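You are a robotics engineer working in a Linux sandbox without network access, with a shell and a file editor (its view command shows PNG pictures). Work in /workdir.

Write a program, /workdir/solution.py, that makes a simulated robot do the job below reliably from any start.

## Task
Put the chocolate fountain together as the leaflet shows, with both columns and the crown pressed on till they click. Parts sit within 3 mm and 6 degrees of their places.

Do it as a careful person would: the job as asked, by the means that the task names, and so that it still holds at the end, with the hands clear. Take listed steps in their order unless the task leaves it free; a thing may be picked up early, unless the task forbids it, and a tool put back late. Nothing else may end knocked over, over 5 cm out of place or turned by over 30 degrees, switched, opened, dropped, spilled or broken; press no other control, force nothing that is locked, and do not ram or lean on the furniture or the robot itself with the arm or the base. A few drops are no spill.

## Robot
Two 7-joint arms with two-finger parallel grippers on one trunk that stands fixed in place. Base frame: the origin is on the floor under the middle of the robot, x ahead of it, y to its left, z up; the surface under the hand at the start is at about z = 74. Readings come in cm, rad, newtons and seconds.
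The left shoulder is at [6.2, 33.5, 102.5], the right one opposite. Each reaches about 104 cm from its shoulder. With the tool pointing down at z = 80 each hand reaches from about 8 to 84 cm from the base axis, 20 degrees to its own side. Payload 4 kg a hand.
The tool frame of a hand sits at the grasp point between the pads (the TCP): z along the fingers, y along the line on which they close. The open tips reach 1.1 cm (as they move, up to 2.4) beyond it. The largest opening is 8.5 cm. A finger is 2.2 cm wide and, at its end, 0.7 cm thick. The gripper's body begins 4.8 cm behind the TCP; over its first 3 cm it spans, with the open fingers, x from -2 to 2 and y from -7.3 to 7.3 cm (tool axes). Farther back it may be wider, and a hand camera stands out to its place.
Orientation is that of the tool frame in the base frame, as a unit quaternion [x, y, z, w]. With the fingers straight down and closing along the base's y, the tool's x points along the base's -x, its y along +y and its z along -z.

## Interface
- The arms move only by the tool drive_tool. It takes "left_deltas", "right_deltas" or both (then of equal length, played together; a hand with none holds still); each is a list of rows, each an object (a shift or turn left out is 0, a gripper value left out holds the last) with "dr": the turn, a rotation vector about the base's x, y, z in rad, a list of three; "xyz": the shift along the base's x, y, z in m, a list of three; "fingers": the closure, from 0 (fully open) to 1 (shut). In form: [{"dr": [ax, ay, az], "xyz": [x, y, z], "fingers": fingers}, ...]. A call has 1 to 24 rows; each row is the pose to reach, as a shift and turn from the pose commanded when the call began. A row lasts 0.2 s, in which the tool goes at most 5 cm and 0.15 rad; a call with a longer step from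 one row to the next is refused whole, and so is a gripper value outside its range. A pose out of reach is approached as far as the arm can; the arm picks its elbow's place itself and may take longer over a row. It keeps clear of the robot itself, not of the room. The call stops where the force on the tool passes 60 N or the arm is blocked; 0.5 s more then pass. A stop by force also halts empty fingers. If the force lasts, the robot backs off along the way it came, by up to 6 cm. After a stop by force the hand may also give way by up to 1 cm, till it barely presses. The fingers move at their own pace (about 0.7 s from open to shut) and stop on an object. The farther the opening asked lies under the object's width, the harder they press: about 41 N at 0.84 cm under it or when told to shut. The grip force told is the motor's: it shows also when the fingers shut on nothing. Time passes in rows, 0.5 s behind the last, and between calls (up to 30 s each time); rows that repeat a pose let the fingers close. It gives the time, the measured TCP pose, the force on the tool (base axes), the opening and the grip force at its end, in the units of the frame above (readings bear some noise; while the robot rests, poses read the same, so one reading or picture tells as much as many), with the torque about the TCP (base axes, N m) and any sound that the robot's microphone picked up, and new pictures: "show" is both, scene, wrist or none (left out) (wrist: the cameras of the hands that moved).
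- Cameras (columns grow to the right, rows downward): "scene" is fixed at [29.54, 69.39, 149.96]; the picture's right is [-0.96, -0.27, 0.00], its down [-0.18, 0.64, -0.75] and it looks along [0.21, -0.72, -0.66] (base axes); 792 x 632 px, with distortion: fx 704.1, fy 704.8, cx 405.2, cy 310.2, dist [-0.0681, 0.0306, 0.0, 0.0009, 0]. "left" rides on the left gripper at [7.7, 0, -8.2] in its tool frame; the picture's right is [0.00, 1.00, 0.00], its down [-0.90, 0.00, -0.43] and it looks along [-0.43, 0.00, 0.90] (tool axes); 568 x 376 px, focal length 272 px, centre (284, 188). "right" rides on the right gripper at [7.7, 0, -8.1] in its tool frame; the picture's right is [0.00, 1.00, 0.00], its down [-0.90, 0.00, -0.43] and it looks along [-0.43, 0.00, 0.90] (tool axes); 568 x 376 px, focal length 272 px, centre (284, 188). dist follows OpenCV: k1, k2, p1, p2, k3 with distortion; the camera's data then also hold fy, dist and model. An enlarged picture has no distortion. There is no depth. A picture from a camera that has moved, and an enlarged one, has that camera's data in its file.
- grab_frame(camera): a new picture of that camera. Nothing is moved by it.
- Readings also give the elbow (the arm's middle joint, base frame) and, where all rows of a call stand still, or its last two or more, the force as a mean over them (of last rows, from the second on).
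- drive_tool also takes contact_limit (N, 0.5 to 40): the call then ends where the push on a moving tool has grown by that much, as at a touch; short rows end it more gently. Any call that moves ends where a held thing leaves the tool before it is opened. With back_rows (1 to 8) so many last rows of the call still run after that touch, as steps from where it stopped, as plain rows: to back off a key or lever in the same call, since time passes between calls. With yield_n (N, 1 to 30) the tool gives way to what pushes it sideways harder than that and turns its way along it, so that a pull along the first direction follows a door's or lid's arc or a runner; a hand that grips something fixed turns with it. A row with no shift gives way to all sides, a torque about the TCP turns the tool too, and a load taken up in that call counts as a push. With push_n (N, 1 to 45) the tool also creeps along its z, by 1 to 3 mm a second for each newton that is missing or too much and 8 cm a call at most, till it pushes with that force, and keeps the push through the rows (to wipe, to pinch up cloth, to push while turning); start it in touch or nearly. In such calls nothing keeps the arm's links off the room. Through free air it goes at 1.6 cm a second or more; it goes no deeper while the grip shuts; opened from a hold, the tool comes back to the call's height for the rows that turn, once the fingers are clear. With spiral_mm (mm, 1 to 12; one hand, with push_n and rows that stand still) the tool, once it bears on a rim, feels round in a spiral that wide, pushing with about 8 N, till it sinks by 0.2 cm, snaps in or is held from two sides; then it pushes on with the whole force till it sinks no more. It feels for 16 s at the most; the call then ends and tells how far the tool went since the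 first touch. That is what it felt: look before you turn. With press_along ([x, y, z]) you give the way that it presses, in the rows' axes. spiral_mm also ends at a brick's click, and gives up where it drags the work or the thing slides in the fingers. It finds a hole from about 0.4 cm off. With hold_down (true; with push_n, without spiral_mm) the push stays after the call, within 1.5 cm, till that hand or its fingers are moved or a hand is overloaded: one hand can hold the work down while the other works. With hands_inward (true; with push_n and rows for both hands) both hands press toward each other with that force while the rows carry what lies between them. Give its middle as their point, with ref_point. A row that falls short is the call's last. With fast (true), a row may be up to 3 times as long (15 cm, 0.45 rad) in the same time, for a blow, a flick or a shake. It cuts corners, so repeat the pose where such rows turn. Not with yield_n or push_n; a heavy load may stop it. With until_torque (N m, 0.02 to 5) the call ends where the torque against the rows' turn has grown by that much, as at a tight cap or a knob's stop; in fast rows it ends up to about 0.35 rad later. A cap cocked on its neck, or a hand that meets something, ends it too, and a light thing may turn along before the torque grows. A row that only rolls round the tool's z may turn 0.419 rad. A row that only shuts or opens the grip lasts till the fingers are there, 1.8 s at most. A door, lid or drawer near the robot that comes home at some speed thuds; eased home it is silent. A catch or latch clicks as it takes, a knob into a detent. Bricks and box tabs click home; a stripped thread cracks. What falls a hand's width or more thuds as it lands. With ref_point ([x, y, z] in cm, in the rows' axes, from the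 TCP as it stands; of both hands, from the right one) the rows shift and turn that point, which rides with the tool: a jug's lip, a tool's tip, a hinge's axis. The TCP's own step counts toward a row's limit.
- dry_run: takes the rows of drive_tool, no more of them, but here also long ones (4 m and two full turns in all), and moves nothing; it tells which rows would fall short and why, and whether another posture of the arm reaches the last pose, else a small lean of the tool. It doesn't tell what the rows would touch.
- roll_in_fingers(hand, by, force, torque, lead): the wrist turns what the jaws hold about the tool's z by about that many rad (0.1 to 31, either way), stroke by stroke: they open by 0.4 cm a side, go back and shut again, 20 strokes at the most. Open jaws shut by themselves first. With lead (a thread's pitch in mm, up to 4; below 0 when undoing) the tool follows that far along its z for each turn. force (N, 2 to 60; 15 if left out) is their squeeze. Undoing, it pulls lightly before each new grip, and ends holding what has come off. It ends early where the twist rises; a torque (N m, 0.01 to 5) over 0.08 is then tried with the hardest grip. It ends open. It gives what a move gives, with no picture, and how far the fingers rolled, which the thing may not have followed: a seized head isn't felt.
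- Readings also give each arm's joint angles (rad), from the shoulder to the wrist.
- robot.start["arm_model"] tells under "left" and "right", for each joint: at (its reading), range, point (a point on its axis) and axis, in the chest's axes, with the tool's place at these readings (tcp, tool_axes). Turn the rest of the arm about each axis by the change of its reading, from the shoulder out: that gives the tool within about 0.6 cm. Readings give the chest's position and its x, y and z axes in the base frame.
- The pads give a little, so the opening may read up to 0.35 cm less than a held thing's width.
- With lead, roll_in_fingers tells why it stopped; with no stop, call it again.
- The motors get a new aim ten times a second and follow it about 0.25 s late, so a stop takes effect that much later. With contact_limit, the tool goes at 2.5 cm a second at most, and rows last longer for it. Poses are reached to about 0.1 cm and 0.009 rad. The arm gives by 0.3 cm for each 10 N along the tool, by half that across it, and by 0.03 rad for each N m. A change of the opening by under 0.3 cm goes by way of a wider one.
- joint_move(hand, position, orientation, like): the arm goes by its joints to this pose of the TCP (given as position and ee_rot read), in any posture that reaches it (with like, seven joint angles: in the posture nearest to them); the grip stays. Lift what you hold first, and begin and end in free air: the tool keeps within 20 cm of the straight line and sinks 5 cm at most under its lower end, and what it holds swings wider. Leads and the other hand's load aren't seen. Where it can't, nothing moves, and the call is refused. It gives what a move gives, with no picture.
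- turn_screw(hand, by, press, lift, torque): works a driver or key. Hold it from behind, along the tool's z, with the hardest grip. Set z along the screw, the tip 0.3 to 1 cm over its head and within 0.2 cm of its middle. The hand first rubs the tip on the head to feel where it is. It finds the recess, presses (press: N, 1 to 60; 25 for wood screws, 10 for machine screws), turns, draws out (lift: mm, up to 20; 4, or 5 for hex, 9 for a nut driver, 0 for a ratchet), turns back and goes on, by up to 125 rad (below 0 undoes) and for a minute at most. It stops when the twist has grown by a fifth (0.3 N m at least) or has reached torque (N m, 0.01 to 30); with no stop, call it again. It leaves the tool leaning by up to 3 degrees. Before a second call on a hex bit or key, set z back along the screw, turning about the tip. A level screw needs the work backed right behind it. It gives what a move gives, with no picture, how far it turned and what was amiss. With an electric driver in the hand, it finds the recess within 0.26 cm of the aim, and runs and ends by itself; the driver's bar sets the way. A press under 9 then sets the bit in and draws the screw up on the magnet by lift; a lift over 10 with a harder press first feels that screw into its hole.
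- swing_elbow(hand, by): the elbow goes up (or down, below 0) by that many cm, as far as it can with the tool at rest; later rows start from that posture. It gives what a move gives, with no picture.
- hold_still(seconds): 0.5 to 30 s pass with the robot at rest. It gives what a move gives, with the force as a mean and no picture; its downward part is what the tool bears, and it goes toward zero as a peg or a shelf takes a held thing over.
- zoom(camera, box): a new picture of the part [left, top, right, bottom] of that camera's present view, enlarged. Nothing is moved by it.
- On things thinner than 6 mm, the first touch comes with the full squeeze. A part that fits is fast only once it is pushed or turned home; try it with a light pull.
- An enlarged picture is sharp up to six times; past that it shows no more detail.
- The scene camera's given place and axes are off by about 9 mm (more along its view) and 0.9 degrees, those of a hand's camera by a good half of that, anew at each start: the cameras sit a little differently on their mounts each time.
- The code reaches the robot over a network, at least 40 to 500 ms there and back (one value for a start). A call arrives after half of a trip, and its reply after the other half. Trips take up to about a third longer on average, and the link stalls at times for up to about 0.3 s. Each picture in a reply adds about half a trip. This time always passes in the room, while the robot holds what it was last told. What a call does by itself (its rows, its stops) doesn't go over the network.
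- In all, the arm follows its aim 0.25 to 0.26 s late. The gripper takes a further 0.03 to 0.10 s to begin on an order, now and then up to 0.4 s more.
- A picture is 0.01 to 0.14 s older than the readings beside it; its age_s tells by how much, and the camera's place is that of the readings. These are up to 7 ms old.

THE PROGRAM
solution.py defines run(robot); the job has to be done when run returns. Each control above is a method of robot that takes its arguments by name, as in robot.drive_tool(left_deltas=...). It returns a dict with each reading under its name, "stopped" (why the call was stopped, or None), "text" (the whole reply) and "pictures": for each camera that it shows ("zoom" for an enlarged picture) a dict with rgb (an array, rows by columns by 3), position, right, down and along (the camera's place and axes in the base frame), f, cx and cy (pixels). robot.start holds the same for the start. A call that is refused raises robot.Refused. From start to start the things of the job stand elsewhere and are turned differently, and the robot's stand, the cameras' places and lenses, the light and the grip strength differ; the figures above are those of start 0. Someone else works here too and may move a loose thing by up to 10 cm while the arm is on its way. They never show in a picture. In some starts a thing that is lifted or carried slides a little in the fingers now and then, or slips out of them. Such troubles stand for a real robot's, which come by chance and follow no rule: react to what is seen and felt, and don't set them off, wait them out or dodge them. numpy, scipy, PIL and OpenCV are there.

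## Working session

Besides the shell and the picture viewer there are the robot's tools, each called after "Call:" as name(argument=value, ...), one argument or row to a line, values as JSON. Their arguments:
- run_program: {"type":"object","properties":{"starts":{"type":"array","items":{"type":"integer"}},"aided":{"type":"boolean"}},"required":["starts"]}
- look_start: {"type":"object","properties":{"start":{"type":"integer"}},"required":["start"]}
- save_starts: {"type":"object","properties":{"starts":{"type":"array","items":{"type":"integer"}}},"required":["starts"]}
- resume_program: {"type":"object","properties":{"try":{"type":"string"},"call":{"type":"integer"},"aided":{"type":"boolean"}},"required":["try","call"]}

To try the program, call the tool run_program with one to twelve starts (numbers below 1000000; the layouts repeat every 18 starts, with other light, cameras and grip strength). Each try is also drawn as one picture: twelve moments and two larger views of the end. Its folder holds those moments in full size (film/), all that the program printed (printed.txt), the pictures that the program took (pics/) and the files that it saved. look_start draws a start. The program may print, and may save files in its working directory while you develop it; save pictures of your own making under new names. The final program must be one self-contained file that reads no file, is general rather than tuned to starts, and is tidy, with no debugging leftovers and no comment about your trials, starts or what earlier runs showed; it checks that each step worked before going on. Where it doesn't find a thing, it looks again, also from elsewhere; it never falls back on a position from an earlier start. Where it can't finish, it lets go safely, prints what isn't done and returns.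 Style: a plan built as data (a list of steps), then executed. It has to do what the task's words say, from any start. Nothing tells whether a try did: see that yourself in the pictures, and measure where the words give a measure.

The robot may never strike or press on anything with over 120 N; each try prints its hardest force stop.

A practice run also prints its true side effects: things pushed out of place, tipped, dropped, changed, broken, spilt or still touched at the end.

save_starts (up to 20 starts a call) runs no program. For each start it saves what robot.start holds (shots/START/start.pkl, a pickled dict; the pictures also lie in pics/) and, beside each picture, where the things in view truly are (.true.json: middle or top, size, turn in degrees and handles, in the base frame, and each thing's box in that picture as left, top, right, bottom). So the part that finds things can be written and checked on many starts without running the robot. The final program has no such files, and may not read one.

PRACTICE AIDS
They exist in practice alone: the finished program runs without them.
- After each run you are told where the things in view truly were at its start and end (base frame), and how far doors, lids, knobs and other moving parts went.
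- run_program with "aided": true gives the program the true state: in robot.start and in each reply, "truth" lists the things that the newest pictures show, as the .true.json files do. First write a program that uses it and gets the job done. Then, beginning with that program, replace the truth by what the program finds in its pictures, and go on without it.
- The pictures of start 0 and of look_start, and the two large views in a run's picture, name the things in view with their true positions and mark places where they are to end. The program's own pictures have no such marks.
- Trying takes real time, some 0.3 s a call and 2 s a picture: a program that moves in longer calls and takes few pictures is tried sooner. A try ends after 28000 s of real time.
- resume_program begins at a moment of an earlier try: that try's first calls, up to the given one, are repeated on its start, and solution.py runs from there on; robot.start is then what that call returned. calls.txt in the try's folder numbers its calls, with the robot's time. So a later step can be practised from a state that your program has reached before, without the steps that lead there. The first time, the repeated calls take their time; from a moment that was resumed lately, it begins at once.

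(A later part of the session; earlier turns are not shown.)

```bash
cd /workdir && wc -l src/*.py && cat build.sh && cat src/00_head.py src/10_shapes.py src/20_vision.py
```

```text
  138 src/00_head.py
  158 src/10_shapes.py
  114 src/20_vision.py
  177 src/25_fit.py
  117 src/27_hunt.py
  206 src/30_arms.py
   88 src/40_plan.py
  321 src/50_bench.py
  384 src/60_job.py
 1703 total
#!/bin/sh
# build.sh dev|final
cd /workdir
cat src/*.py > solution.py
[ "$1" = dev ] && cat dev/hook.py $2 >> solution.py
python3 -c "import solution"
"""Puts the chocolate fountain together in the order of its leaflet.

The parts are found by matching their known outlines to the edges in the hand cameras' pictures.
A hand grips a part leaning, so that its camera looks down along the part's axis and the auger can
pass the gripper's body.  Lengths are in cm, angles in rad; poses are 4 x 4 matrices in the base
frame.  A part's own frame has its origin in the middle of its foot and z along its axis.
"""
from collections import Counter
from contextlib import suppress
from dataclasses import dataclass
from functools import lru_cache
from itertools import product

import cv2
import numpy as np
from scipy.optimize import least_squares
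from scipy.spatial.distance import cdist
from scipy.spatial.transform import Rotation

HANDS = ("left", "right")
UP = np.array([0.0, 0.0, 1.0])
FULL_OPENING = 8.5


# ---------------------------------------------------------------- geometry

def pose_of(shift=(0.0, 0.0, 0.0), turn=(0.0, 0.0, 0.0)):
    pose = np.eye(4)
    pose[:3, :3] = cv2.Rodrigues(np.array(turn, float))[0]
    pose[:3, 3] = shift
    return pose


def nudged(pose, shift=(0.0, 0.0, 0.0), turn=(0.0, 0.0, 0.0), about=None):
    """The pose turned about a point (its own origin if none is given), then shifted."""
    about = pose[:3, 3] if about is None else about
    return pose_of(about + np.asarray(shift), turn) @ pose_of(-about) @ pose


def inverse(pose):
    return np.linalg.inv(pose)


def transform(pose, points):
    return np.asarray(points) @ pose[:3, :3].T + pose[:3, 3]


def on_axis(pose, height):
    return pose[:3, 3] + height * pose[:3, 2]


def turn_between(start, end):
    return Rotation.from_matrix(end[:3, :3] @ start[:3, :3].T).as_rotvec()


def turn_onto(direction, target):
    """The shortest turn that lays one unit vector on another."""
    normal = np.cross(direction, target)
    return unit(normal) * np.arctan2(norm(normal), direction @ target)


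def between(start, end, share):
    return nudged(start, share * (end - start)[:3, 3], share * turn_between(start, end))


def spun(pose, angle):
    """The pose turned about its own z."""
    return pose @ pose_of(turn=angle * UP)


def backed(pose, distance):
    """The pose drawn back along its own z."""
    return pose @ pose_of(-distance * UP)


def raised(pose, height):
    """The pose, lifted to a height if it lies under that."""
    return nudged(pose, max(height - pose[2, 3], 0) * UP)


def tilt_of(pose):
    return float(np.arccos(np.clip(pose[2, 2], -1, 1)))


def yaw_of(pose):
    return float(np.arctan2(pose[1, 0], pose[0, 0]))


def wrapped(angle, period=2 * np.pi):
    return (angle + period / 2) % period - period / 2


def norm(vectors):
    return np.linalg.norm(vectors, axis=-1)


def unit(vectors):
    return vectors / (norm(vectors)[..., None] + 1e-12)


def ring(radius, height, angles):
    return np.stack(np.broadcast_arrays(radius * np.cos(angles), radius * np.sin(angles), height), -1)


def tip_reach(opening):
    """How far the fingertips reach beyond the TCP; they swing on links."""
    return float(np.sqrt(5.715 ** 2 - (opening / 2 - 0.5) ** 2) - 3.25)


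def finger_boxes(opening):
    """Boxes (low corner, high corner) round the finger on the tool's +y side, in tool axes."""
    face, tip = opening / 2, tip_reach(opening)
    return [((-1.1, face, tip - 3.8), (1.1, face + 0.7, tip)),
            ((-0.8, face + 0.7, tip - 4.0), (0.8, face + 1.5, tip - 0.8)),
            ((-1.9, face + 0.4, tip - 5.2), (1.9, face + 3.3, tip - 3.4)),
            ((-1.9, 0.75 * face + 0.5, tip - 7.2), (1.9, 0.7 * face + 4.3, tip - 5.0)),
            ((-1.9, 0.35 * face + 0.5, -8.5), (1.9, 0.3 * face + 6.1, tip - 6.5))]


def box_corners(low, high):
    return np.array(list(product(*zip(low, high))))


def balls_at(poses, balls):
    """Balls (x, y, z, radius), set out at each of the poses."""
    return np.vstack([np.c_[transform(pose, balls[:, :3]), balls[:, 3]] for pose in poses])


def rise_over(balls, posts, margin):
    """How far balls must be lifted to clear the posts (x, y, top, radius) that stand within margin of them."""
    near = cdist(balls[:, :2], posts[:, :2]) < balls[:, 3:] + posts[:, 3] + margin
    return (posts[:, 2] - balls[:, 2:3] + balls[:, 3:]).max(where=near, initial=-np.inf)


def cheapest(options):
    return min(options, key=lambda option: option[0])


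# ---------------------------------------------------------------- shapes

class Shape:
    """A turned part.  Its profile runs anticlockwise as (radius, height, whether the edge is sharp)."""

    CELL, MARGIN = 0.02, 8.0
    SPINS = (0.0,)  # turns about its axis at which it looks different

    def __init__(self, profile, hull=None):
        self.profile = np.array([corner[:2] for corner in profile], float)
        self.sharp = [bool(corner[2]) for corner in profile]
        self.hull = self.profile if hull is None else np.array(hull, float)
        self.radius, self.height = self.hull.max(0)
        self.surface = ring(*self.hull.T[..., None], np.arange(24) * np.pi / 12).reshape(-1, 3)
        self.inside = cv2.erode(self._section(self.profile), np.ones((3, 3), np.uint8)).astype(bool)
        self.distances = cv2.distanceTransform(1 - self._section(self.hull), cv2.DIST_L2, 5) * self.CELL

    def _section(self, profile):
        section = np.zeros(self._cell(self.height + self.MARGIN, self.radius + self.MARGIN), np.uint8)
        return cv2.fillPoly(section, [np.c_[self._cell(profile[:, 1], profile[:, 0])[::-1]]], 1)

    def _cell(self, height, radius):
        return np.int32((height + self.MARGIN) / self.CELL + 0.5), np.int32(radius / self.CELL + 0.5)

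    def _look_up(self, section, points):
        row, column = self._cell(points[..., 2], np.hypot(points[..., 0], points[..., 1]))
        return section[np.clip(row, 0, len(section) - 1), np.minimum(column, section.shape[1] - 1)]

    def contains(self, points):
        return self._look_up(self.inside, points)

    def distance(self, points):
        """How far points in the part's frame lie from it, up to MARGIN."""
        return self._look_up(self.distances, points)

    def middle(self, pose):
        return on_axis(pose, self.height / 2)

    def placed(self, middle, axis):
        return pose_of(middle, turn_onto(UP, axis)) @ pose_of(-self.height / 2 * UP)

    def resting_height(self, tilts):
        """The height of its middle over a level surface that it touches."""
        radii, heights = self.hull.T[..., None]
        return (radii * np.sin(tilts) + (self.height / 2 - heights) * np.cos(tilts)).max(0)

    def hides(self, points, eye):
        """Which of the points the part hides from the eye (all in the part's frame)."""
        rays = unit(eye - points)
        size = np.hypot(self.radius, self.height / 2)
        to_middle = [0, 0, self.height / 2] - points
        closest = (to_middle * rays).sum(1)
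        near = (norm(to_middle - closest[:, None] * rays) < size) & (closest > -size)
        steps = np.maximum(closest[near] - size, 0.1)[:, None] + np.arange(0, 2 * size, 0.15)
        hidden = np.zeros(len(points), bool)
        hidden[near] = self.contains(points[near, None] + steps[..., None] * rays[near, None]).any(1)
        return hidden

    def curves(self, eye, spacing):
        """Yields points and tangents of the sharp rims and of the silhouette."""
        distance, bearing = np.hypot(eye[0], eye[1]), np.arctan2(eye[1], eye[0])
        sides = np.roll(self.profile, -1, 0) - self.profile
        normals = unit(sides[:, ::-1] * [1, -1])
        for index, (radius, height) in enumerate(self.profile):
            if radius > 0:
                count = int(np.clip(2 * np.pi * radius / spacing, 12, 140))
                angles = np.arange(count) * 2 * np.pi / count
                sight = np.c_[distance * np.cos(angles - bearing) - radius, np.full(count, eye[2] - height)]
                faces_seen = (sight @ normals[[index - 1, index]].T > 0).sum(1)
                angles = angles[faces_seen > 0 if self.sharp[index] else faces_seen == 1]
                yield ring(radius, height, angles), ring(1.0, 0.0, angles + np.pi / 2)
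            outward, upward = normals[index]
            grazing = outward * radius - upward * (eye[2] - height)
            count = int(norm(sides[index]) * distance / norm(eye - [0, 0, height]) / spacing + 0.5)
            if abs(grazing) < outward * distance and count:
                line = self.profile[index] + (np.arange(count)[:, None] + 0.5) / count * sides[index]
                for side in (-1, 1):
                    angles = np.full(count, bearing + side * np.arccos(grazing / (outward * distance)))
                    yield ring(*line.T, angles), ring(*unit(sides[index]), angles)

    def edges(self, eye, spacing):
        points, tangents = map(np.concatenate, zip(*self.curves(eye, spacing)))
        seen = ~self.hides(points, eye)
        return points[seen], tangents[seen]


class Auger(Shape):
    """A shaft with a helical flight that tapers at both ends; the square socket lies along x and y."""

    FLIGHT_RADIUS, END_RADIUS, PITCH, THICKNESS, START, TURNS, TAPER = 1.145, 0.49, 1.705, 0.15, 2.46, 6.0, 0.428
    SPINS = np.arange(0, 2 * np.pi, 0.3)

    def flight_radius(self, turns):
        return np.interp(turns, (0, self.TAPER, self.TURNS - self.TAPER, self.TURNS),
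                         (self.END_RADIUS, self.FLIGHT_RADIUS, self.FLIGHT_RADIUS, self.END_RADIUS), 0, 0)

    def contains(self, points):
        x, y, z = np.moveaxis(points, -1, 0)
        off = wrapped(z - self.START - self.PITCH * np.arctan2(y, x) / (2 * np.pi), self.PITCH)
        within = np.hypot(x, y) < self.flight_radius((z - off - self.START) / self.PITCH) - 0.03
        return (within & (np.abs(off) < self.THICKNESS / 2)) | super().contains(points)

    def curves(self, eye, spacing):
        yield from super().curves(eye, spacing)
        turns = np.arange(0, self.TURNS, spacing / (2 * np.pi * self.FLIGHT_RADIUS))
        rim = ring(self.flight_radius(turns), self.START + self.PITCH * turns, 2 * np.pi * turns)
        yield rim, unit(np.gradient(rim, axis=0))


class Spindle(Shape):
    """The base's round shaft with the square, pointed drive on top; the square lies along x and y."""

    LEVELS = ((0.325, 8.9), (0.325, 9.9), (0.15, 10.3))

    def contains(self, points):
        halves, heights = zip(*self.LEVELS)
        half = np.interp(points[..., 2], heights, halves, left=0, right=0)
        return (np.abs(points[..., :2]).max(-1) < half - 0.02) | super().contains(points)

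    def curves(self, eye, spacing):
        yield from super().curves(eye, spacing)
        diagonals = np.pi / 4 + np.arange(5) * np.pi / 2
        corners = np.array([ring(half * np.sqrt(2), height, diagonals) for half, height in self.LEVELS])
        for starts, ends in ((corners[:, :-1], corners[:, 1:]), (corners[:-1, :4], corners[1:, :4])):
            for start, end in zip(starts.reshape(-1, 3), ends.reshape(-1, 3)):
                count = int(1.5 * norm(np.cross(end - start, unit(eye - start))) / spacing + 0.5)
                shares = (np.arange(count)[:, None] + 1) / (count + 1)
                yield start + shares * (end - start), np.tile(unit(end - start), (count, 1))


SHAPES = {
    "base": Shape([(0, 0, 0), (6.6, 0, 0), (7.15, 0.6, 0), (6.6, 6.6, 0), (6.5, 6.82, 0), (6.2, 7.0, 0),
                   (0.57, 7.0, 0), (0.57, 8.82, 0), (0.5, 8.9, 1), (0.35, 8.9, 0), (0.35, 9.9, 0),
                   (0.12, 10.3, 0), (0, 10.3, 0)]),
    "spindle": Spindle([(0, 7.0, 0), (0.595, 7.0, 1), (0.595, 8.8, 0), (0.49, 8.9, 1), (0, 8.9, 0)],
                       hull=[(0, 7.0), (0.595, 7.0), (0.595, 8.9), (0.2, 10.3), (0, 10.3)]),
    "stand": Shape([(0, 0, 0), (3.4, 0, 0), (3.47, 0.1, 0), (3.45, 1.3, 1), (3.35, 1.4, 0), (0, 1.4, 0)],
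                   hull=[(0, 0), (3.47, 0), (3.47, 1.4), (0.45, 1.4), (0.45, 2.8), (0, 2.8)]),
    "basin": Shape([(0.65, 0, 1), (5.5, 0, 0), (7.21, 0.55, 0), (8.87, 4.0, 1), (8.35, 4.0, 1), (7.11, 0.97, 1),
                    (5.4, 0.4, 0), (1.35, 0.4, 1), (1.35, 1.65, 0), (1.2, 1.8, 1), (0.65, 1.8, 1)]),
    "auger": Auger([(0, 0, 0), (0.8, 0, 1), (0.8, 1.8, 1), (0.43, 2.3, 0), (0.43, 14.45, 0), (0.3, 14.6, 0),
                    (0, 14.6, 0)],
                   hull=[(0, 0), (0.8, 0), (0.8, 2.4), (1.15, 3.1), (1.15, 12.0), (0.43, 12.8), (0.43, 14.6),
                         (0, 14.6)]),
    "lower column": Shape([(1.4, 0, 1), (1.75, 0, 1), (1.75, 4.9, 1), (2.15, 4.9, 1), (2.15, 5.2, 1),
                           (1.75, 5.2, 1), (1.75, 9.0, 0), (1.63, 9.5, 1), (1.4, 9.5, 1)]),
    "upper column": Shape([(1.8, 0, 1), (2.15, 0, 1), (2.15, 1.85, 1), (1.75, 1.85, 1), (1.75, 7.35, 0),
                           (1.63, 7.85, 1), (1.4, 7.85, 1), (1.4, 1.5, 1), (1.8, 1.5, 0)]),
    "large tier": Shape([(5.9, 0, 0), (6.2, 0, 1), (4.73, 1.25, 0), (2.15, 1.8, 1), (2.15, 3.2, 1), (1.8, 3.2, 1),
                         (1.8, 1.4, 1), (4.6, 0.9, 0)]),
    "middle tier": Shape([(4.6, 0, 0), (4.9, 0, 1), (3.96, 1.1, 1), (2.15, 1.6, 1), (2.15, 4.0, 1), (1.8, 4.0, 1),
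                          (1.8, 1.2, 1), (3.85, 0.8, 0)]),
    "small tier": Shape([(3.45, 0, 0), (3.7, 0, 1), (3.24, 0.9, 1), (2.15, 1.3, 1), (2.15, 2.5, 1), (1.8, 2.5, 1),
                         (1.8, 0.9, 1), (3.1, 0.6, 0)]),
    "crown": Shape([(1.8, 0, 1), (2.15, 0, 1), (2.15, 1.7, 0), (2.8, 2.6, 1), (2.5, 2.6, 1), (1.4, 1.5, 1),
                    (1.4, 1.2, 1), (1.8, 1.2, 0)]),
}

# ---------------------------------------------------------------- vision

LEVEL_SLACK = (0.3, 0.3, 0.02, 0, 0, 0)
SHIFT_SLACK = (0.2, 0.2, 0.2, 0, 0, 0)
FREE_SLACK = (0.3, 0.3, 0.3, 0.2, 0.2, 0.2)
GRIP_SLACK = (0.2, 0.05, 0.2, 0.005, 0.05, 0.005)


def sample(image, pixels):
    """The image at pixels given as rows by columns by 2."""
    return cv2.remap(image, pixels.astype(np.float32), None, cv2.INTER_LINEAR, borderMode=cv2.BORDER_REPLICATE)


class View:
    """A picture from a hand camera.  mounts[hand] corrects the camera's given place and axes."""

    def __init__(self, picture, hand, tool, opening, mounts):
        self.hand, self.tool, self.opening, self.mounts = hand, tool, opening, mounts
        self.given = np.eye(4)
        self.given[:3] = np.column_stack([picture[key] for key in ("right", "down", "along", "position")])
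        self.focal = picture["f"]
        self.centre = np.array([picture["cx"], picture["cy"]]) - 0.5
        self.image = cv2.GaussianBlur(np.asarray(picture["rgb"], np.float32), (0, 0), 0.7)
        self.size = np.array(self.image.shape[1::-1])
        self.grain, self.directions = self._edge_directions()

    @property
    def camera(self):
        return self.given @ self.mounts[self.hand]

    def _edge_directions(self):
        """The noise level, and each pixel's edge normal at twice its angle, fading where edges are weak."""
        across, down = (cv2.Sobel(self.image, -1, *order) / 8 for order in ((1, 0), (0, 1)))
        xx, yy, xy = (across ** 2).sum(2), (down ** 2).sum(2), (across * down).sum(2)
        grain = max(float(np.sqrt(np.median(xx + yy))), 1.0)
        return grain, np.dstack([xx - yy, 2 * xy]) / (xx + yy + (3.5 * grain) ** 2)[..., None]

    def project(self, points, camera=None):
        camera = self.camera if camera is None else camera
        local = (points - camera[:3, 3]) @ camera[:3, :3]
        return self.centre + self.focal * local[..., :2] / np.maximum(local[..., 2:], 0.5)

    def scale_at(self, point):
        """Pixels for each cm."""
        return self.focal / max((point - self.camera[:3, 3]) @ self.camera[:3, 2], 4.0)

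    def clear_area(self):
        """1 where the picture shows the room, 0 on the hand's own fingers and at the border."""
        area = np.zeros(self.image.shape[:2], np.float32)
        area[3:-3, 3:-3] = 1
        for low, high in finger_boxes(self.opening):
            for side in (-1, 1):
                corners = box_corners(np.array(low) - 0.06, np.array(high) + 0.06) * [1, side, 1]
                pixels = np.rint(self.project(transform(self.tool, corners))).astype(np.int32)
                cv2.fillConvexPoly(area, cv2.convexHull(pixels), 0)
        return area

    def find_edges(self, pixels, normals, reach):
        """The nearest strong edge along each normal, and whether there is one."""
        steps = np.arange(-reach - 1, reach + 1.01, 0.25)
        lines = pixels[:, None] + steps[:, None] * normals[:, None]
        beside = (normals[:, ::-1] * [1, -1])[:, None]
        colours = sum(sample(self.image, lines + side * beside) for side in (-1.2, 0, 1.2)) / 3
        slope = norm(colours[:, 4:] - colours[:, :-4])
        inner, steps = slope[:, 2:-2], steps[4:-4]
        peaks = (inner >= slope[:, 1:-3]) & (inner > slope[:, 3:-1]) & (inner > 2.5 * self.grain)
        best = (peaks * np.sqrt(inner) * np.exp(-(steps / reach) ** 2)).argmax(1)
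        rows = np.arange(len(pixels))
        before, at, after = (slope[rows, best + offset] for offset in (0, 2, 4))
        vertex = np.clip(0.25 * (after - before) / np.maximum(2 * at - before - after, 1e-6), -0.25, 0.25)
        found = pixels + (steps[best] + vertex)[:, None] * normals
        aligned = (unit(sample(self.directions, found[None])[0]) * doubled(normals)).sum(1) > 0.6
        return found, peaks[rows, best] & aligned


def doubled(normals):
    x, y = normals[..., 0], normals[..., 1]
    return np.stack([x * x - y * y, 2 * x * y], -1)


class Outline:
    """The edges that a view would show of a shape at a pose; covers are (shape, pose) of things in the way."""

    def __init__(self, view, shape, pose, covers=(), gap=3.0):
        self.view = view
        eye = view.camera[:3, 3]
        spacing = gap / view.scale_at(on_axis(pose, shape.height))
        points, tangents = shape.edges(transform(inverse(pose), eye), spacing)
        placed = transform(pose, points)
        pixels = view.project(placed)
        along = view.project(transform(pose, points + 0.01 * tangents)) - pixels
        seen = sample(view.clear_area(), pixels[None])[0] > 0.99 if len(points) else np.zeros(0, bool)
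        for cover, place in covers:
            into = inverse(place)
            seen[seen] = ~cover.hides(transform(into, placed[seen]), transform(into, eye))
        self.whole = len(points)
        self.points, self.pixels = points[seen], pixels[seen]
        self.normals = unit(along[seen, ::-1] * [1, -1])

    def agreement(self, poses):
        """For each of the poses nearby, the sum of how well the picture's edges run along the outline."""
        if not len(self.points):
            return np.zeros(len(poses))
        placed = self.points @ poses[:, :3, :3].transpose(0, 2, 1) + poses[:, None, :3, 3]
        return (sample(self.view.directions, self.view.project(placed)) * doubled(self.normals)).sum((1, 2))

    def matches(self, reach):
        """The outline's points that have an edge near them, those edges' pixels and their normals."""
        if not len(self.points):
            return self.points, self.pixels, self.normals
        found, good = self.view.find_edges(self.pixels, self.normals, reach)
        return self.points[good], found[good], self.normals[good]
```

```bash
cd /workdir && cat src/25_fit.py src/27_hunt.py
```

```text
@dataclass
class Sighting:
    """A fitted pose; of the outline's points that were in view, so many lay on an edge."""
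    pose: np.ndarray
    matched: int
    in_view: int

    @property
    def share(self):
        return self.matched / (self.in_view + 8)

    @property
    def evidence(self):
        return self.matched - 0.4 * self.in_view


def best_of(sightings):
    return max(sightings, key=lambda sighting: sighting.share)


def grid(reach, step):
    steps = np.arange(-np.ceil(reach / step), np.ceil(reach / step) + 1) * step
    return np.stack(np.meshgrid(steps, steps), -1).reshape(-1, 2)


def snap(views, shape, pose, reach, covers=(), level=True):
    """The pose, shifted by up to reach (level, or else across the view) to where the outline agrees best."""
    scale = max(view.scale_at(on_axis(pose, shape.height)) for view in views)
    shifts = grid(reach, 1.2 / scale) @ (np.eye(4) if level else views[0].camera)[:3, :2].T
    poses = np.tile(pose, (len(shifts), 1, 1))
    poses[:, :3, 3] += shifts
    scores = sum(Outline(view, shape, pose, covers, gap=5.0).agreement(poses) for view in views)
    return poses[np.argmax(scores - 1e-3 * norm(shifts))]


def judge(views, shape, pose, covers=()):
    matched = in_view = 0
    for view in views:
        outline = Outline(view, shape, pose, covers)
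        points, found, _ = outline.matches(1.5)
        tolerance = max(0.8, 0.025 * view.scale_at(on_axis(pose, shape.height)))
        matched += int((norm(view.project(transform(pose, points)) - found) < tolerance).sum())
        in_view += len(outline.points)
    return Sighting(pose, matched, in_view)


def fit(views, shape, guess, slack, covers=(), frame=None, reaches=(3.0, 2.0, 1.5)):
    """Fits the outline to the edges.  slack: how far the guess may be off along and about the frame's axes."""
    frame = pose_of(on_axis(guess, shape.height / 2)) if frame is None else frame
    motions = np.diag(slack)[np.array(slack) > 0]
    in_frame = inverse(frame) @ guess

    def placed(amounts):
        motion = amounts @ motions
        return frame @ pose_of(motion[:3], motion[3:]) @ in_frame

    def misses(amounts):
        pose = placed(amounts)
        return np.concatenate([((view.project(transform(pose, points)) - found) * normals).sum(1)
                               for view, (points, found, normals) in zip(views, matches)])

    amounts, identity = np.zeros(len(motions)), np.eye(len(motions))
    for reach in reaches:
        matches = [Outline(view, shape, placed(amounts), covers).matches(reach) for view in views]
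        for _ in range(4):
            miss = misses(amounts)
            slopes = np.array([misses(amounts + 1e-3 * step) - miss for step in identity]) / 1e-3
            weighted = slopes / (1 + (miss / (0.4 * reach)) ** 2) ** 2
            amounts = amounts - np.linalg.solve(weighted @ slopes.T + identity, weighted @ miss + amounts)
    return judge(views, shape, placed(amounts), covers)


class TableMap:
    """A grid over the work area, on which the rims of upright parts are looked for."""

    CORNER, CELL, CELLS = np.array([12.0, -66.0]), 0.2, (440, 680)

    def __init__(self, view, level):
        self.view, self.level = view, level
        self.places = self.CORNER + self.CELL * np.stack(np.indices(self.CELLS), -1)
        self.clear = view.clear_area()

    def _rim_scores(self, radius, height):
        pixels = self.view.project(np.dstack([self.places, np.full(self.CELLS, self.level + height)]))
        flat = sample(self.view.image, pixels)
        along_x, along_y = (cv2.Sobel(flat, -1, *order) / 8 for order in ((0, 1), (1, 0)))
        xx, yy, xy = (np.einsum("ijk,ijk->ij", a, b) for a, b in
                      ((along_x, along_x), (along_y, along_y), (along_x, along_y)))
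        weight = sample(self.clear, pixels) / (xx + yy + (3.5 * self.view.grain) ** 2)
        steps = np.arange(-int(radius / self.CELL) - 2, int(radius / self.CELL) + 3)
        offsets = np.stack(np.meshgrid(steps, steps, indexing="ij"), -1)
        band = np.maximum(1 - np.abs(norm(offsets) - radius / self.CELL), 0)
        kernel = doubled(unit(offsets)) * (band / band.sum())[..., None]
        return sum(cv2.filter2D(field * weight, -1, kernel[..., index], borderType=cv2.BORDER_CONSTANT)
                   for index, field in enumerate((xx - yy, 2 * xy)))

    def candidates(self, rims, count):
        """The places where circles of these (radius, height) show best."""
        scores = np.mean([cv2.dilate(self._rim_scores(*rim), np.ones((2, 2))) for rim in rims], 0)
        for _ in range(count):
            cell = np.unravel_index(scores.argmax(), scores.shape)
            if scores[cell] > 0.15:
                yield pose_of([*self.places[cell], self.level])
            scores[norm(self.places - self.places[cell]) < 2.5] = 0


RIMS = {
    "base": ((6.58, 6.65), (7.15, 0.6)),
    "stand": ((3.45, 1.35),),
    "basin": ((8.87, 4.0), (8.35, 4.0), (7.11, 0.97)),
    "lower column": ((1.7, 9.5), (1.38, 9.5), (2.15, 5.2)),
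    "upper column": ((1.7, 7.85), (1.38, 7.85), (2.15, 1.85)),
    "large tier": ((6.2, 0.0), (2.15, 3.2), (1.8, 3.2)),
    "middle tier": ((4.9, 0.0), (3.96, 1.1), (2.15, 4.0), (1.8, 4.0)),
    "small tier": ((3.7, 0.0), (3.24, 0.9), (2.15, 2.5), (1.8, 2.5)),
    "crown": ((2.8, 2.6), (2.5, 2.6), (1.4, 1.5)),
}


def spot(view, name, level, depth_slack, count=4):
    """Sightings of an upright part anywhere in a view."""
    shape = SHAPES[name]
    sightings = [fit([view], shape, snap([view], shape, guess, 0.4), (0.5, 0.5, depth_slack, 0, 0, 0),
                     reaches=(2.0, 1.5))
                 for guess in TableMap(view, level).candidates(RIMS[name], count)]
    return [sighting for sighting in sightings if sighting.evidence > 0]


def identify(views, names, level, depth_slack):
    """For each part, the (view, sighting) pairs at the place where the views agree best that it stands."""
    claims = []
    for name in names:
        seen = [(view, sighting) for view in views for sighting in spot(view, name, level, depth_slack)]
        for _, leader in seen:
            group = [pair for pair in seen if norm(pair[1].pose[:2, 3] - leader.pose[:2, 3]) < 3.0]
            strength = sum(sighting.evidence / np.sqrt(sighting.in_view) for _, sighting in group)
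            claims.append((strength, name, leader.pose[:2, 3], group))
    found, taken = {}, []
    for strength, name, place, group in sorted(claims, key=lambda claim: -claim[0]):
        radius = SHAPES[name].radius
        if name not in found and all(norm(place - other) > 0.8 * (radius + size) for other, size in taken):
            found[name] = group
            taken.append((place, radius))
    return found


def calibrate(views, groups, mounts, level):
    """Adjusts the cameras' mounts, the table's level and the parts' places till all views agree."""
    names = list(groups)
    places = [np.median([sighting.pose[:2, 3] for _, sighting in groups[name]], 0) for name in names]
    first = np.concatenate([np.zeros(12), [level], *places])
    slack = np.concatenate([[1.0] * 3, [0.02] * 3] * 2 + [[0.3], [3.0] * 2 * len(names)])

    def adopt(values):
        mounts.update({hand: pose_of(*mount) for hand, mount in zip(HANDS, values[:12].reshape(2, 2, 3))})
        return {name: pose_of([*place, values[12]]) for name, place in zip(names, values[13:].reshape(-1, 2))}

    def misses(values, matches):
        poses = adopt(values)
        return np.concatenate([(values - first) / slack * 0.3] + [
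            ((view.project(transform(poses[name], points)) - found) * normals).sum(1)
            for name, view, (points, found, normals) in matches])

    def solved(values, matches, spread):
        return least_squares(misses, values, x_scale=slack, loss="cauchy", f_scale=spread, args=(matches,),
                             max_nfev=25).x

    matches = [(name, view, Outline(view, SHAPES[name], sighting.pose, gap=8.0).matches(1.5))
               for name in names for view, sighting in groups[name]]
    values = solved(solved(first, matches, 6.0), matches, 1.0)
    for reach in (2.0, 1.5):
        poses = adopt(values)
        values = solved(values, [(name, view, Outline(view, SHAPES[name], poses[name]).matches(reach))
                                 for name in names for view in views], 0.4)
    return adopt(values), values[12]



class EdgeMap:
    """How near each pixel of a view lies to an edge of each direction that the known things don't account for."""

    BINS = 8

    def __init__(self, view, known):
        self.view, self.clear = view, view.clear_area()
        unexplained = self.clear.copy()
        for shape, pose in known:
            for pixel in Outline(view, shape, pose, known).pixels:
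                cv2.circle(unexplained, np.rint(pixel).astype(int).tolist(), 2, 0, -1)
        normals = doubled(ring(1.0, 0.0, np.arange(self.BINS) * np.pi / self.BINS))
        self.distances = [cv2.distanceTransform(np.uint8(unexplained * (view.directions @ normal) < 0.4), cv2.DIST_L2, 3)
                          for normal in normals]

    def scores(self, templates, middles, axes, reach):
        """For each pose, how much nearer than by chance the template's points lie to edges; reach is in pixels."""
        nearness = [np.maximum(1 - distance / reach, 0) for distance in self.distances]
        merit = np.array([self.clear * (near - 0.7 * cv2.blur(near, (41, 41)) - 0.15) for near in nearness])
        rays = unit(self.view.camera[:3, 3] - middles)
        facing = np.clip((rays * axes).sum(1), -1, 1)
        lengthwise = unit(axes - facing[:, None] * rays)
        centre, along, across = (np.float32(self.view.project(middles + offset))[:, :, None]
                                 for offset in (0, lengthwise, np.cross(lengthwise, rays)))
        along, across = along - centre, across - centre
        u, v, angle = templates[:, np.rint(np.arccos(facing) / np.pi * (templates.shape[1] - 1)).astype(int)]
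        column, row = (np.clip(centre[:, i] + u * along[:, i] + v * across[:, i] + 0.5, 0, size - 1).astype(np.int32)
                       for i, size in enumerate(self.view.size.tolist()))
        bins = np.rint((angle + np.arctan2(along[:, 1], along[:, 0])) * (self.BINS / np.pi)).astype(np.int32)
        return merit[bins % self.BINS, row, column].mean(1)


def templates_of(shape, distance=36.0, count=72):
    """The outline as seen from 0 to 180 degrees off the axis: its points along and across that, and their normals."""
    templates = []
    for slant in np.linspace(0.02, np.pi - 0.02, 37):
        axes = pose_of(turn=(0, slant, 0))[:3, :3] * [-1, 1, 1]
        points, tangents = shape.edges(shape.height / 2 * UP + distance * axes[:, 2], 0.2)
        chosen = np.linspace(0, len(points) - 1, count).astype(int)
        local = (np.array([points, points + 0.01 * tangents])[:, chosen] - shape.height / 2 * UP) @ axes
        flat, onward = local[..., :2] / (1 - local[..., 2:] / distance)
        templates.append([*flat.T, np.arctan2(*(onward - flat).T[::-1]) + np.pi / 2])
    return np.float32(templates).transpose(1, 0, 2)


def scatter(shape, centre, level, known, dice, count=80000):
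    """Middles and axes of poses in which a part may have come to rest: on the table, or on the known things."""
    angles = np.linspace(0, np.pi, 181)
    heights = np.pad(shape.resting_height(angles), 1, constant_values=np.inf)
    stable = angles[(heights[1:-1] < heights[:-2]) & (heights[1:-1] < heights[2:])]
    odds = np.sin(stable) + 0.15
    tilts = np.r_[dice.choice(stable, count, p=odds / odds.sum()), np.abs(dice.normal(0, 1.2, count))]
    supports = np.vstack([transform(pose, other.surface) for other, pose in known] + [[*centre, level]])
    middles = np.r_[np.c_[centre + dice.normal(0, 14, (count, 2)), np.full(count, level)],
                    dice.choice(supports, count) + dice.normal(0, 2, (count, 3))]
    middles[:, 2] += shape.resting_height(tilts) * np.repeat([1.0, 0.6], count)
    return middles, ring(np.sin(tilts), np.cos(tilts), dice.uniform(0, 2 * np.pi, 2 * count))


def hunt(edge_maps, shape, centre, level, known):
    """The likeliest poses of a part that may lie any way: the best of many are varied and sifted, ever more finely."""
    dice, templates = np.random.default_rng(0), templates_of(shape)
    middles, axes = scatter(shape, centre, level, known, dice)
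    for reach, keep in ((9, 4000), (7, 2500), (5, 1500), (4, 800), (3, 400), (2.5, 200), (2, 100), (2, 10)):
        order = np.argsort(-sum(edge_map.scores(templates, middles, axes, reach) for edge_map in edge_maps))
        niches = np.rint(np.c_[middles / 2.5, axes * 1.4][order])
        best = order[np.sort(np.unique(niches, axis=0, return_index=True)[1])[:keep]]
        survivors = middles[best], axes[best]
        noise = dice.normal(0, reach / 14, (2, 20000 // keep + 2, len(best), 3)) * dice.random((1, 1, len(best), 1))
        noise[:, 0] = 0
        middles = (survivors[0] + noise[0]).reshape(-1, 3)
        axes = unit(survivors[1] + noise[1] / max(shape.radius, shape.height / 2)).reshape(-1, 3)
        middles[:, 2] = np.maximum(middles[:, 2], level + shape.resting_height(np.arccos(axes[:, 2])))
    return [shape.placed(middle, axis) for middle, axis in zip(*survivors)]



def refine(views, shape, pose, covers, reach):
    """Tries a pose end for end, spun, and slid by up to reach along its axis, and fits the most promising."""
    scale = max(view.scale_at(shape.middle(pose)) for view in views)
    slides = np.array([pose_of(slide * UP) for slide in np.arange(-reach, reach, 1 / scale)])
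    trials = []
    for flip, spin in product((0, np.pi), shape.SPINS):
        guess = spun(nudged(pose, turn=flip * pose[:3, 0], about=shape.middle(pose)), spin)
        outlines = [Outline(view, shape, guess, covers, gap=5.0) for view in views]
        scores = sum(outline.agreement(guess @ slides) - 0.15 * len(outline.points) for outline in outlines)
        trials.append((scores.max(), guess @ slides[scores.argmax()]))
    return best_of(fit(views, shape, guess, FREE_SLACK, covers, reaches=(max(0.2 * scale, 3), 3, 2, 1.5))
                   for _, guess in sorted(trials, key=lambda trial: -trial[0])[:4])


def measure(views, closes, shape, guess, covers):
    """A part's pose from wide and enlarged views of it, and the share of its outline that the enlarged ones show."""
    pose = refine(closes, shape, refine(views, shape, guess, covers, 2.5).pose, covers, 1.0).pose
    singles = [fit([close], shape, snap([close], shape, pose, 0.15, covers, level=False), FREE_SLACK, covers,
                   reaches=(6, 4, 3, 2, 1.5)) for close in closes]
    spin = np.median([turn_between(pose, single.pose) @ pose[:3, 2] for single in singles])
    return spun(pose, spin), np.median([single.share for single in singles])


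def find_in_fingers(view, close, shape, pose, pads, covers):
    """Fits a held part where it was gripped, or else where it has clearly slid or swung to between the pads."""
    def fitted(view, guess):
        return fit([view], shape, snap([view], shape, guess, 0.12, level=False), GRIP_SLACK, covers, pads)

    outline, best = Outline(view, shape, pose, gap=5.0), fitted(close, pose)
    trials = [[nudged(pose, slide * pose[:3, 2]) for slide in np.arange(-1.2, 0.5, 0.05)]]
    if best.share < 0.65:
        trials += [[pads @ pose_of((x, 0, z), (0, swing, 0)) @ inverse(pads) @ pose
                    for x, z in grid(1.2, 0.1) for swing in swings] for swings in np.linspace(-0.3, 0.3, 30).reshape(5, 6)]
    for poses in trials:
        other = fitted(close, fitted(view, poses[outline.agreement(np.array(poses)).argmax()]).pose)
        if other.share > max(best.share + 0.02, 0.55):
            best = other
    return best
```

```bash
cd /workdir && cat src/30_arms.py src/40_plan.py
```

```text
# ---------------------------------------------------------------- arms

UPPER_ARM, FOREARM, WRIST_TO_TCP = 42.1, 31.4, 31.0
JOINT_LIMITS = np.array([(-2.0, 2.0), (-1.0, 1.8), (-1, 1), (0.35, 2.42), (-2.6, 2.6), (0.1, 1.92), (-2.8, 2.8)])
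JOINT_EASE = np.array([(-1.2, 1.2), (0.1, 1.4), (0, 0), (0.80, 2.15), (-1.3, 1.3), (0.4, 1.60), (-2.0, 2.0)])
CREEP = 0.11
SIDE = {"left": 1, "right": -1}
OTHER = {"left": "right", "right": "left"}
LENS = np.array([7.7, 0.0, -8.15])
BODY_BALLS = ([(0, 0, -6.8, 2.2), (0, 0, -10.5, 4.0), (8.3, 0, -9.7, 2.4), (5.5, 0, -11, 1.5), (-5, 0, -12, 2.8),
               (6, 2.5, -17, 3), (6, -2.5, -17, 3)] + [(0, 0, z, 4.8) for z in range(-14, -35, -4)])


class Trouble(Exception):
    """Something didn't go as planned."""


def leaning(yaw, lean, place=(0.0, 0.0, 0.0)):
    """A tool pose with the camera out along yaw and the fingers pointing down and, by lean, that way too."""
    return pose_of(place, yaw * UP) @ pose_of(turn=(0, -lean, 0)) @ pose_of(turn=(np.pi, 0, 0))


@lru_cache
def hand_balls(opening):
    """Balls in tool axes that stand in for the hand, with some room to spare round its thicker parts."""
    boxes = np.array(finger_boxes(opening))
    finger = [(*corner, 0) for corner in box_corners(*boxes[0])]
    for low, high in boxes:
        radius = (high - low).min() / 2
        counts = np.ceil((high - low) / (2.01 * radius)).astype(int)
        finger += [(*centre, radius) for centre in product(*map(np.linspace, low + radius, high - radius, counts))]
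    return np.vstack([finger, np.multiply(finger, (1, -1, 1, 1)), BODY_BALLS]) * (1, 1, 1, 1.15)


class Arms:
    """The robot's controls in terms of tool poses."""

    def __init__(self, robot):
        self.robot = robot
        self.readings = dict(robot.start)
        self.mounts = {hand: np.eye(4) for hand in HANDS}
        self.shoulders = {hand: np.add(robot.start["chest position"], robot.start["arm_model"][hand]["point"][1])
                          for hand in HANDS}
        self.loads = {}    # the width of what each hand holds
        self.clicks = 0    # joints heard to click, less those heard to pop

    def call(self, control, **arguments):
        """Runs a control; listens to the joints, and watches what the hands hold."""
        try:
            reply = getattr(self.robot, control)(**arguments)
        except self.robot.Refused as refusal:
            raise Trouble(f"the robot refused {control}") from refusal
        self.readings.update(reply)
        for line in reply["text"].splitlines():
            if line.startswith("heard"):
                self.clicks += line.count("snap") + line.count("click") - line.count("pop")
        for hand, width in list(self.loads.items()):
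            if self.opening(hand) < width - 0.55:
                del self.loads[hand]
                raise Trouble("it slipped out of the fingers")
        return reply

    def tool(self, hand):
        turn = Rotation.from_quat(self.readings[hand + "_ee_rot"]).as_rotvec()
        return pose_of(self.readings[hand + "_position"], turn)

    def opening(self, hand):
        return self.readings[hand + "_grip_width"]

    def bearing(self, hand, point):
        x, y = np.asarray(point)[:2] - self.shoulders[hand][:2]
        return float(np.arctan2(y, x))

    # ---- postures

    def posture(self, hand, tool):
        """The joint angles that reach a pose with the elbow at its highest."""
        mirror = np.diag([1, SIDE[hand], 1])
        wrist = mirror @ (on_axis(tool, -WRIST_TO_TCP) - self.shoulders[hand])
        elbow = np.arccos(np.clip((wrist @ wrist - UPPER_ARM ** 2 - FOREARM ** 2) / (2 * UPPER_ARM * FOREARM), -1, 1))
        bearing = np.arctan2(wrist[1], wrist[0])
        shoulder = (np.arctan2(norm(wrist[:2]), wrist[2])
                    - np.arctan2(FOREARM * np.sin(elbow), UPPER_ARM + FOREARM * np.cos(elbow)))
        forearm = (pose_of(turn=bearing * UP) @ pose_of(turn=(0, shoulder + elbow, 0)))[:3, :3]
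        axes = forearm.T @ mirror @ tool[:3, :3] @ mirror
        return np.array([-bearing, shoulder, 0.0, elbow, np.arctan2(axes[1, 2], axes[0, 2]),
                         np.arccos(np.clip(axes[2, 2], -1, 1)), np.arctan2(-axes[2, 1], axes[2, 0])])

    def strain(self, hand, tool):
        """0 for a comfortable pose, about 1 near a joint's limit, infinite beyond it."""
        excess = np.maximum((self.posture(hand, tool)[:, None] - JOINT_EASE) / (JOINT_LIMITS - JOINT_EASE), 0)
        return np.inf if excess.max() > 1 else float((excess ** 2).sum())

    def tool_in(self, hand, joints):
        """The tool's pose in a posture."""
        tool, mirror = pose_of(turn=-joints[0] * UP), np.diag([1, SIDE[hand], 1, 1])
        for bend, length, roll in zip(joints[1::2], (UPPER_ARM, FOREARM, WRIST_TO_TCP), joints[2::2] - (0, 0, np.pi)):
            tool = tool @ pose_of(turn=(0, bend, 0)) @ pose_of(length * UP, roll * UP)
        return pose_of(self.shoulders[hand]) @ mirror @ tool @ mirror

    def way(self, hand, target, pace):
        """The tool's poses as the joints turn evenly to a target, so that none meets its stop."""
        first, last = self.posture(hand, self.tool(hand)), self.posture(hand, target)
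        count = int(max(1.2 * norm((target - self.tool(hand))[:3, 3]) / pace, np.abs(last - first).max() / 0.12)) + 2
        return np.array([self.tool_in(hand, joints) for joints in np.linspace(first, last, count)])

    # ---- moves

    def follow(self, hand, waypoints, pace=3.5, **options):
        """Takes the tool through the poses, pace cm a row; gives the robot's reply if that falls short."""
        path = [self.tool(hand)]
        for goal in waypoints:
            last = path[-1]
            count = int(max(norm((goal - last)[:3, 3]) / pace, norm(turn_between(last, goal)) / 0.12)) + 1
            path += [between(last, goal, share) for share in np.arange(1, count + 1) / count]
        for first in range(0, len(path) - 1, 16):
            rows = [{"xyz": ((pose - path[first])[:3, 3] / 100).tolist(),
                     "dr": turn_between(path[first], pose).tolist()} for pose in path[first + 1:first + 17]]
            reply = self.call("drive_tool", **{hand + "_deltas": rows}, **options)
            if reply["stopped"] or "out of reach" in reply["text"]:
                return reply["text"]
        return ""

    def move(self, hand, target, **options):
        """Moves the tool straight to a pose, but for turns finer than the arm can make; tells whether it got there."""
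        tool = self.tool(hand)
        if norm(turn_between(tool, target)) < 0.008:
            target = nudged(tool, (target - tool)[:3, 3])
        stopped = self.follow(hand, [target], **options)
        if "left the tool" in stopped:
            self.call("hold_still", seconds=1.0)
            stopped = self.follow(hand, [target], **options)
        return not stopped

    def shift(self, hand, shift, **options):
        return self.move(hand, nudged(self.tool(hand), shift), **options)

    def reach(self, hand, target, pace=1.0):
        """Moves gently to a pose among the things."""
        if not self.move(hand, target, pace=pace, contact_limit=6):
            raise Trouble("the hand met something on its way")

    def settle(self, hand, target, tolerance=0.07):
        """Takes out what is left between the tool and a pose that it has all but reached."""
        for _ in range(4):
            miss = (target - self.tool(hand))[:3, 3]
            if np.abs(miss).max() < tolerance or not self.shift(hand, 0.8 * miss, contact_limit=10):
                break

    def arrived(self, hand, target):
        """Whether the tool is at a pose, with the upper arm untwisted."""
        tool = self.tool(hand)
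        return (norm((target - tool)[:3, 3]) < 1.0 and norm(turn_between(tool, target)) < 0.06
                and abs(self.readings[hand + "_joint angles"][2]) < 1.7)

    def raise_elbow(self, hand):
        highest = self.shoulders[hand][2] + UPPER_ARM * np.cos(self.posture(hand, self.tool(hand))[1])
        sag = highest - self.readings[hand + "_elbow"][2]
        if sag > 2.0:
            self.call("swing_elbow", hand=hand, by=float(sag))

    def swing(self, hand, target):
        """Goes to a pose in free air by the joints, into the posture with the elbow up."""
        self.call("joint_move", hand=hand, position=target[:3, 3].tolist(),
                  orientation=Rotation.from_matrix(target[:3, :3]).as_quat().tolist(),
                  like=self.posture(hand, target).tolist())

    def press(self, hand, direction, depth, force):
        """Creeps on till a sound is heard, by no more than depth; tells whether it came to bear with force instead."""
        row = {"xyz": (CREEP * direction / 100).tolist()}
        for _ in range(int(depth / CREEP)):
            reply = self.call("drive_tool", **{hand + "_deltas": [row] * 4})
            if "heard" in reply["text"]:
                break
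            if -np.dot(reply[hand + "_ft_force"], direction) > force:
                return True
        return False

    # ---- fingers and cameras

    def set_opening(self, hand, opening):
        self.loads.pop(hand, None)
        closure = float(np.clip(1 - opening / FULL_OPENING, 0, 1))
        self.call("drive_tool", **{hand + "_deltas": [{"fingers": closure}] * 2})

    def grip(self, hand, width):
        self.set_opening(hand, 0.0)
        if abs(self.opening(hand) - width) > 0.45:
            raise Trouble("the fingers didn't close on it")
        self.loads[hand] = self.opening(hand)

    def look(self, hand):
        picture = self.call("grab_frame", camera=hand)["pictures"][hand]
        return View(picture, hand, self.tool(hand), self.opening(hand), self.mounts)

    def look_closely(self, view, points, margin):
        """An enlarged picture of the points and margin cm round them; the hand must be where it took the view."""
        pixels = view.project(np.array(points))
        half = np.ptp(pixels, axis=0) / 2 + margin * view.scale_at(np.mean(points, 0))
        half = view.size * np.clip((half / view.size).max(), 1 / 12, 1 / 2)
        middle = np.clip((pixels.min(0) + pixels.max(0)) / 2, half, view.size - half)
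        box = np.r_[middle - half, middle + half].tolist()
        picture = self.call("zoom", camera=view.hand, box=box)["pictures"]["zoom"]
        return View(picture, view.hand, view.tool, view.opening, self.mounts)


# ---------------------------------------------------------------- the plan

@dataclass(frozen=True)
class Hold:
    """A way to grip a part across its axis."""
    width: float
    height: float         # of the grip over the part's foot
    leans: tuple          # angles between the fingers and the part's axis that suit it, best first
    depth: float = 1.0    # how far the fingertips reach past the axis
    play: float = 1.8     # by how much the fingers open wider than the part

    @property
    def pads(self):
        """Where the pads bear on the part, in the tool's frame."""
        return pose_of((tip_reach(self.width) - self.depth) * UP)

    @property
    def opening(self):
        return self.width + self.play

    def grip(self, lean):
        """The tool's pose in the part's frame."""
        return leaning(0.0, lean, self.height * UP) @ inverse(self.pads)


@dataclass(frozen=True)
class Push:
    """A push with the fingertips on a part, which clicks a joint home."""
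    joint: str
    tip: tuple            # where the fingertips' middle is as they touch: (ahead of the part's axis, over its foot)
    opening: float
    lean: float = 0.5
    slant: float = 0.0    # of the push, from the vertical
    force: float = 5.5

    @property
    def tool(self):
        """The tool's pose in the part's frame."""
        return backed(leaning(0.0, self.lean, (self.tip[0], 0, self.tip[1])), tip_reach(self.opening))


@dataclass(frozen=True)
class Step:
    """One picture of the leaflet: a part is threaded on the post of an earlier one."""
    part: str
    post: str
    seat: float           # height of the part's foot over the table once it is home
    hold: Hold            # the hold with which it is put on
    rescues: tuple = ()   # holds with which it is picked up after a fall, to be passed to the other hand
    push: Push = None
    mouth: float = 0.0    # height of its bore's lower end over its foot
    catch: float = 0.0    # it is let go this far over its seat, and pushed from there
    keyed: bool = False   # it fits only in quarter turns


PAST_AUGER = (0.6, 0.75, 0.52, 0.9, 1.05, 1.2)
FROM_FOOT = tuple(side * lean for lean in (1.9, 1.57, 2.3, 3.0, 1.25) for side in (1, -1))


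def rescues(*places):
    """Holds from the foot's side at these (width, height): full ones, and shallow ones for tight spots."""
    return tuple(Hold(*place, FROM_FOOT, *room) for room in ((1.0, 1.8), (0.45, 0.9)) for place in places)


PLAN = [
    Step("basin", "spindle", 7.0, Hold(2.7, 2.03, (0.6, 0.7, 0.4))),
    Step("auger", "spindle", 8.9, Hold(0.9, 14.03, (0.25, 0.35, 0.55)), keyed=True,
         rescues=rescues((1.6, 0.9), (2.3, 7.0), (2.3, 4.2), (2.3, 10.3))),
    Step("lower column", "basin", 7.4, Hold(3.5, 8.15, PAST_AUGER), catch=0.2,
         rescues=rescues((3.5, 3.0), (3.5, 0.9)),
         push=Push("lower column", (0.9, 10.1), 2.85, lean=0.6)),
    Step("large tier", "lower column", 11.2, Hold(4.3, 3.42, PAST_AUGER), mouth=1.4,
         push=Push("lower column", (-5.45, 0.65), 0.0, lean=0.72, slant=0.72, force=9.0)),
    Step("upper column", "lower column", 15.35, Hold(3.5, 6.45, PAST_AUGER), catch=0.2,
         rescues=rescues((4.3, 0.9)),
         push=Push("upper column", (0.95, 8.4), 2.35)),
    Step("middle tier", "upper column", 16.0, Hold(4.3, 3.47, PAST_AUGER), mouth=1.2),
    Step("small tier", "upper column", 19.1, Hold(4.3, 2.89, PAST_AUGER), mouth=0.9,
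         push=Push("upper column", (0.95, 1.5), 6.2)),
    Step("crown", "upper column", 22.0, Hold(5.6, 2.55, PAST_AUGER), catch=0.2,
         rescues=rescues((4.3, 0.4)),
         push=Push("crown", (0.95, 3.15), 4.7)),
]
SEATS = {"base": 0.0, "spindle": 0.0, **{step.part: step.seat for step in PLAN}}
POST_TOPS = {"spindle": 10.3, "basin": 8.8, "lower column": 16.9, "upper column": 23.2}
STAND_HEIGHT = 1.4
```

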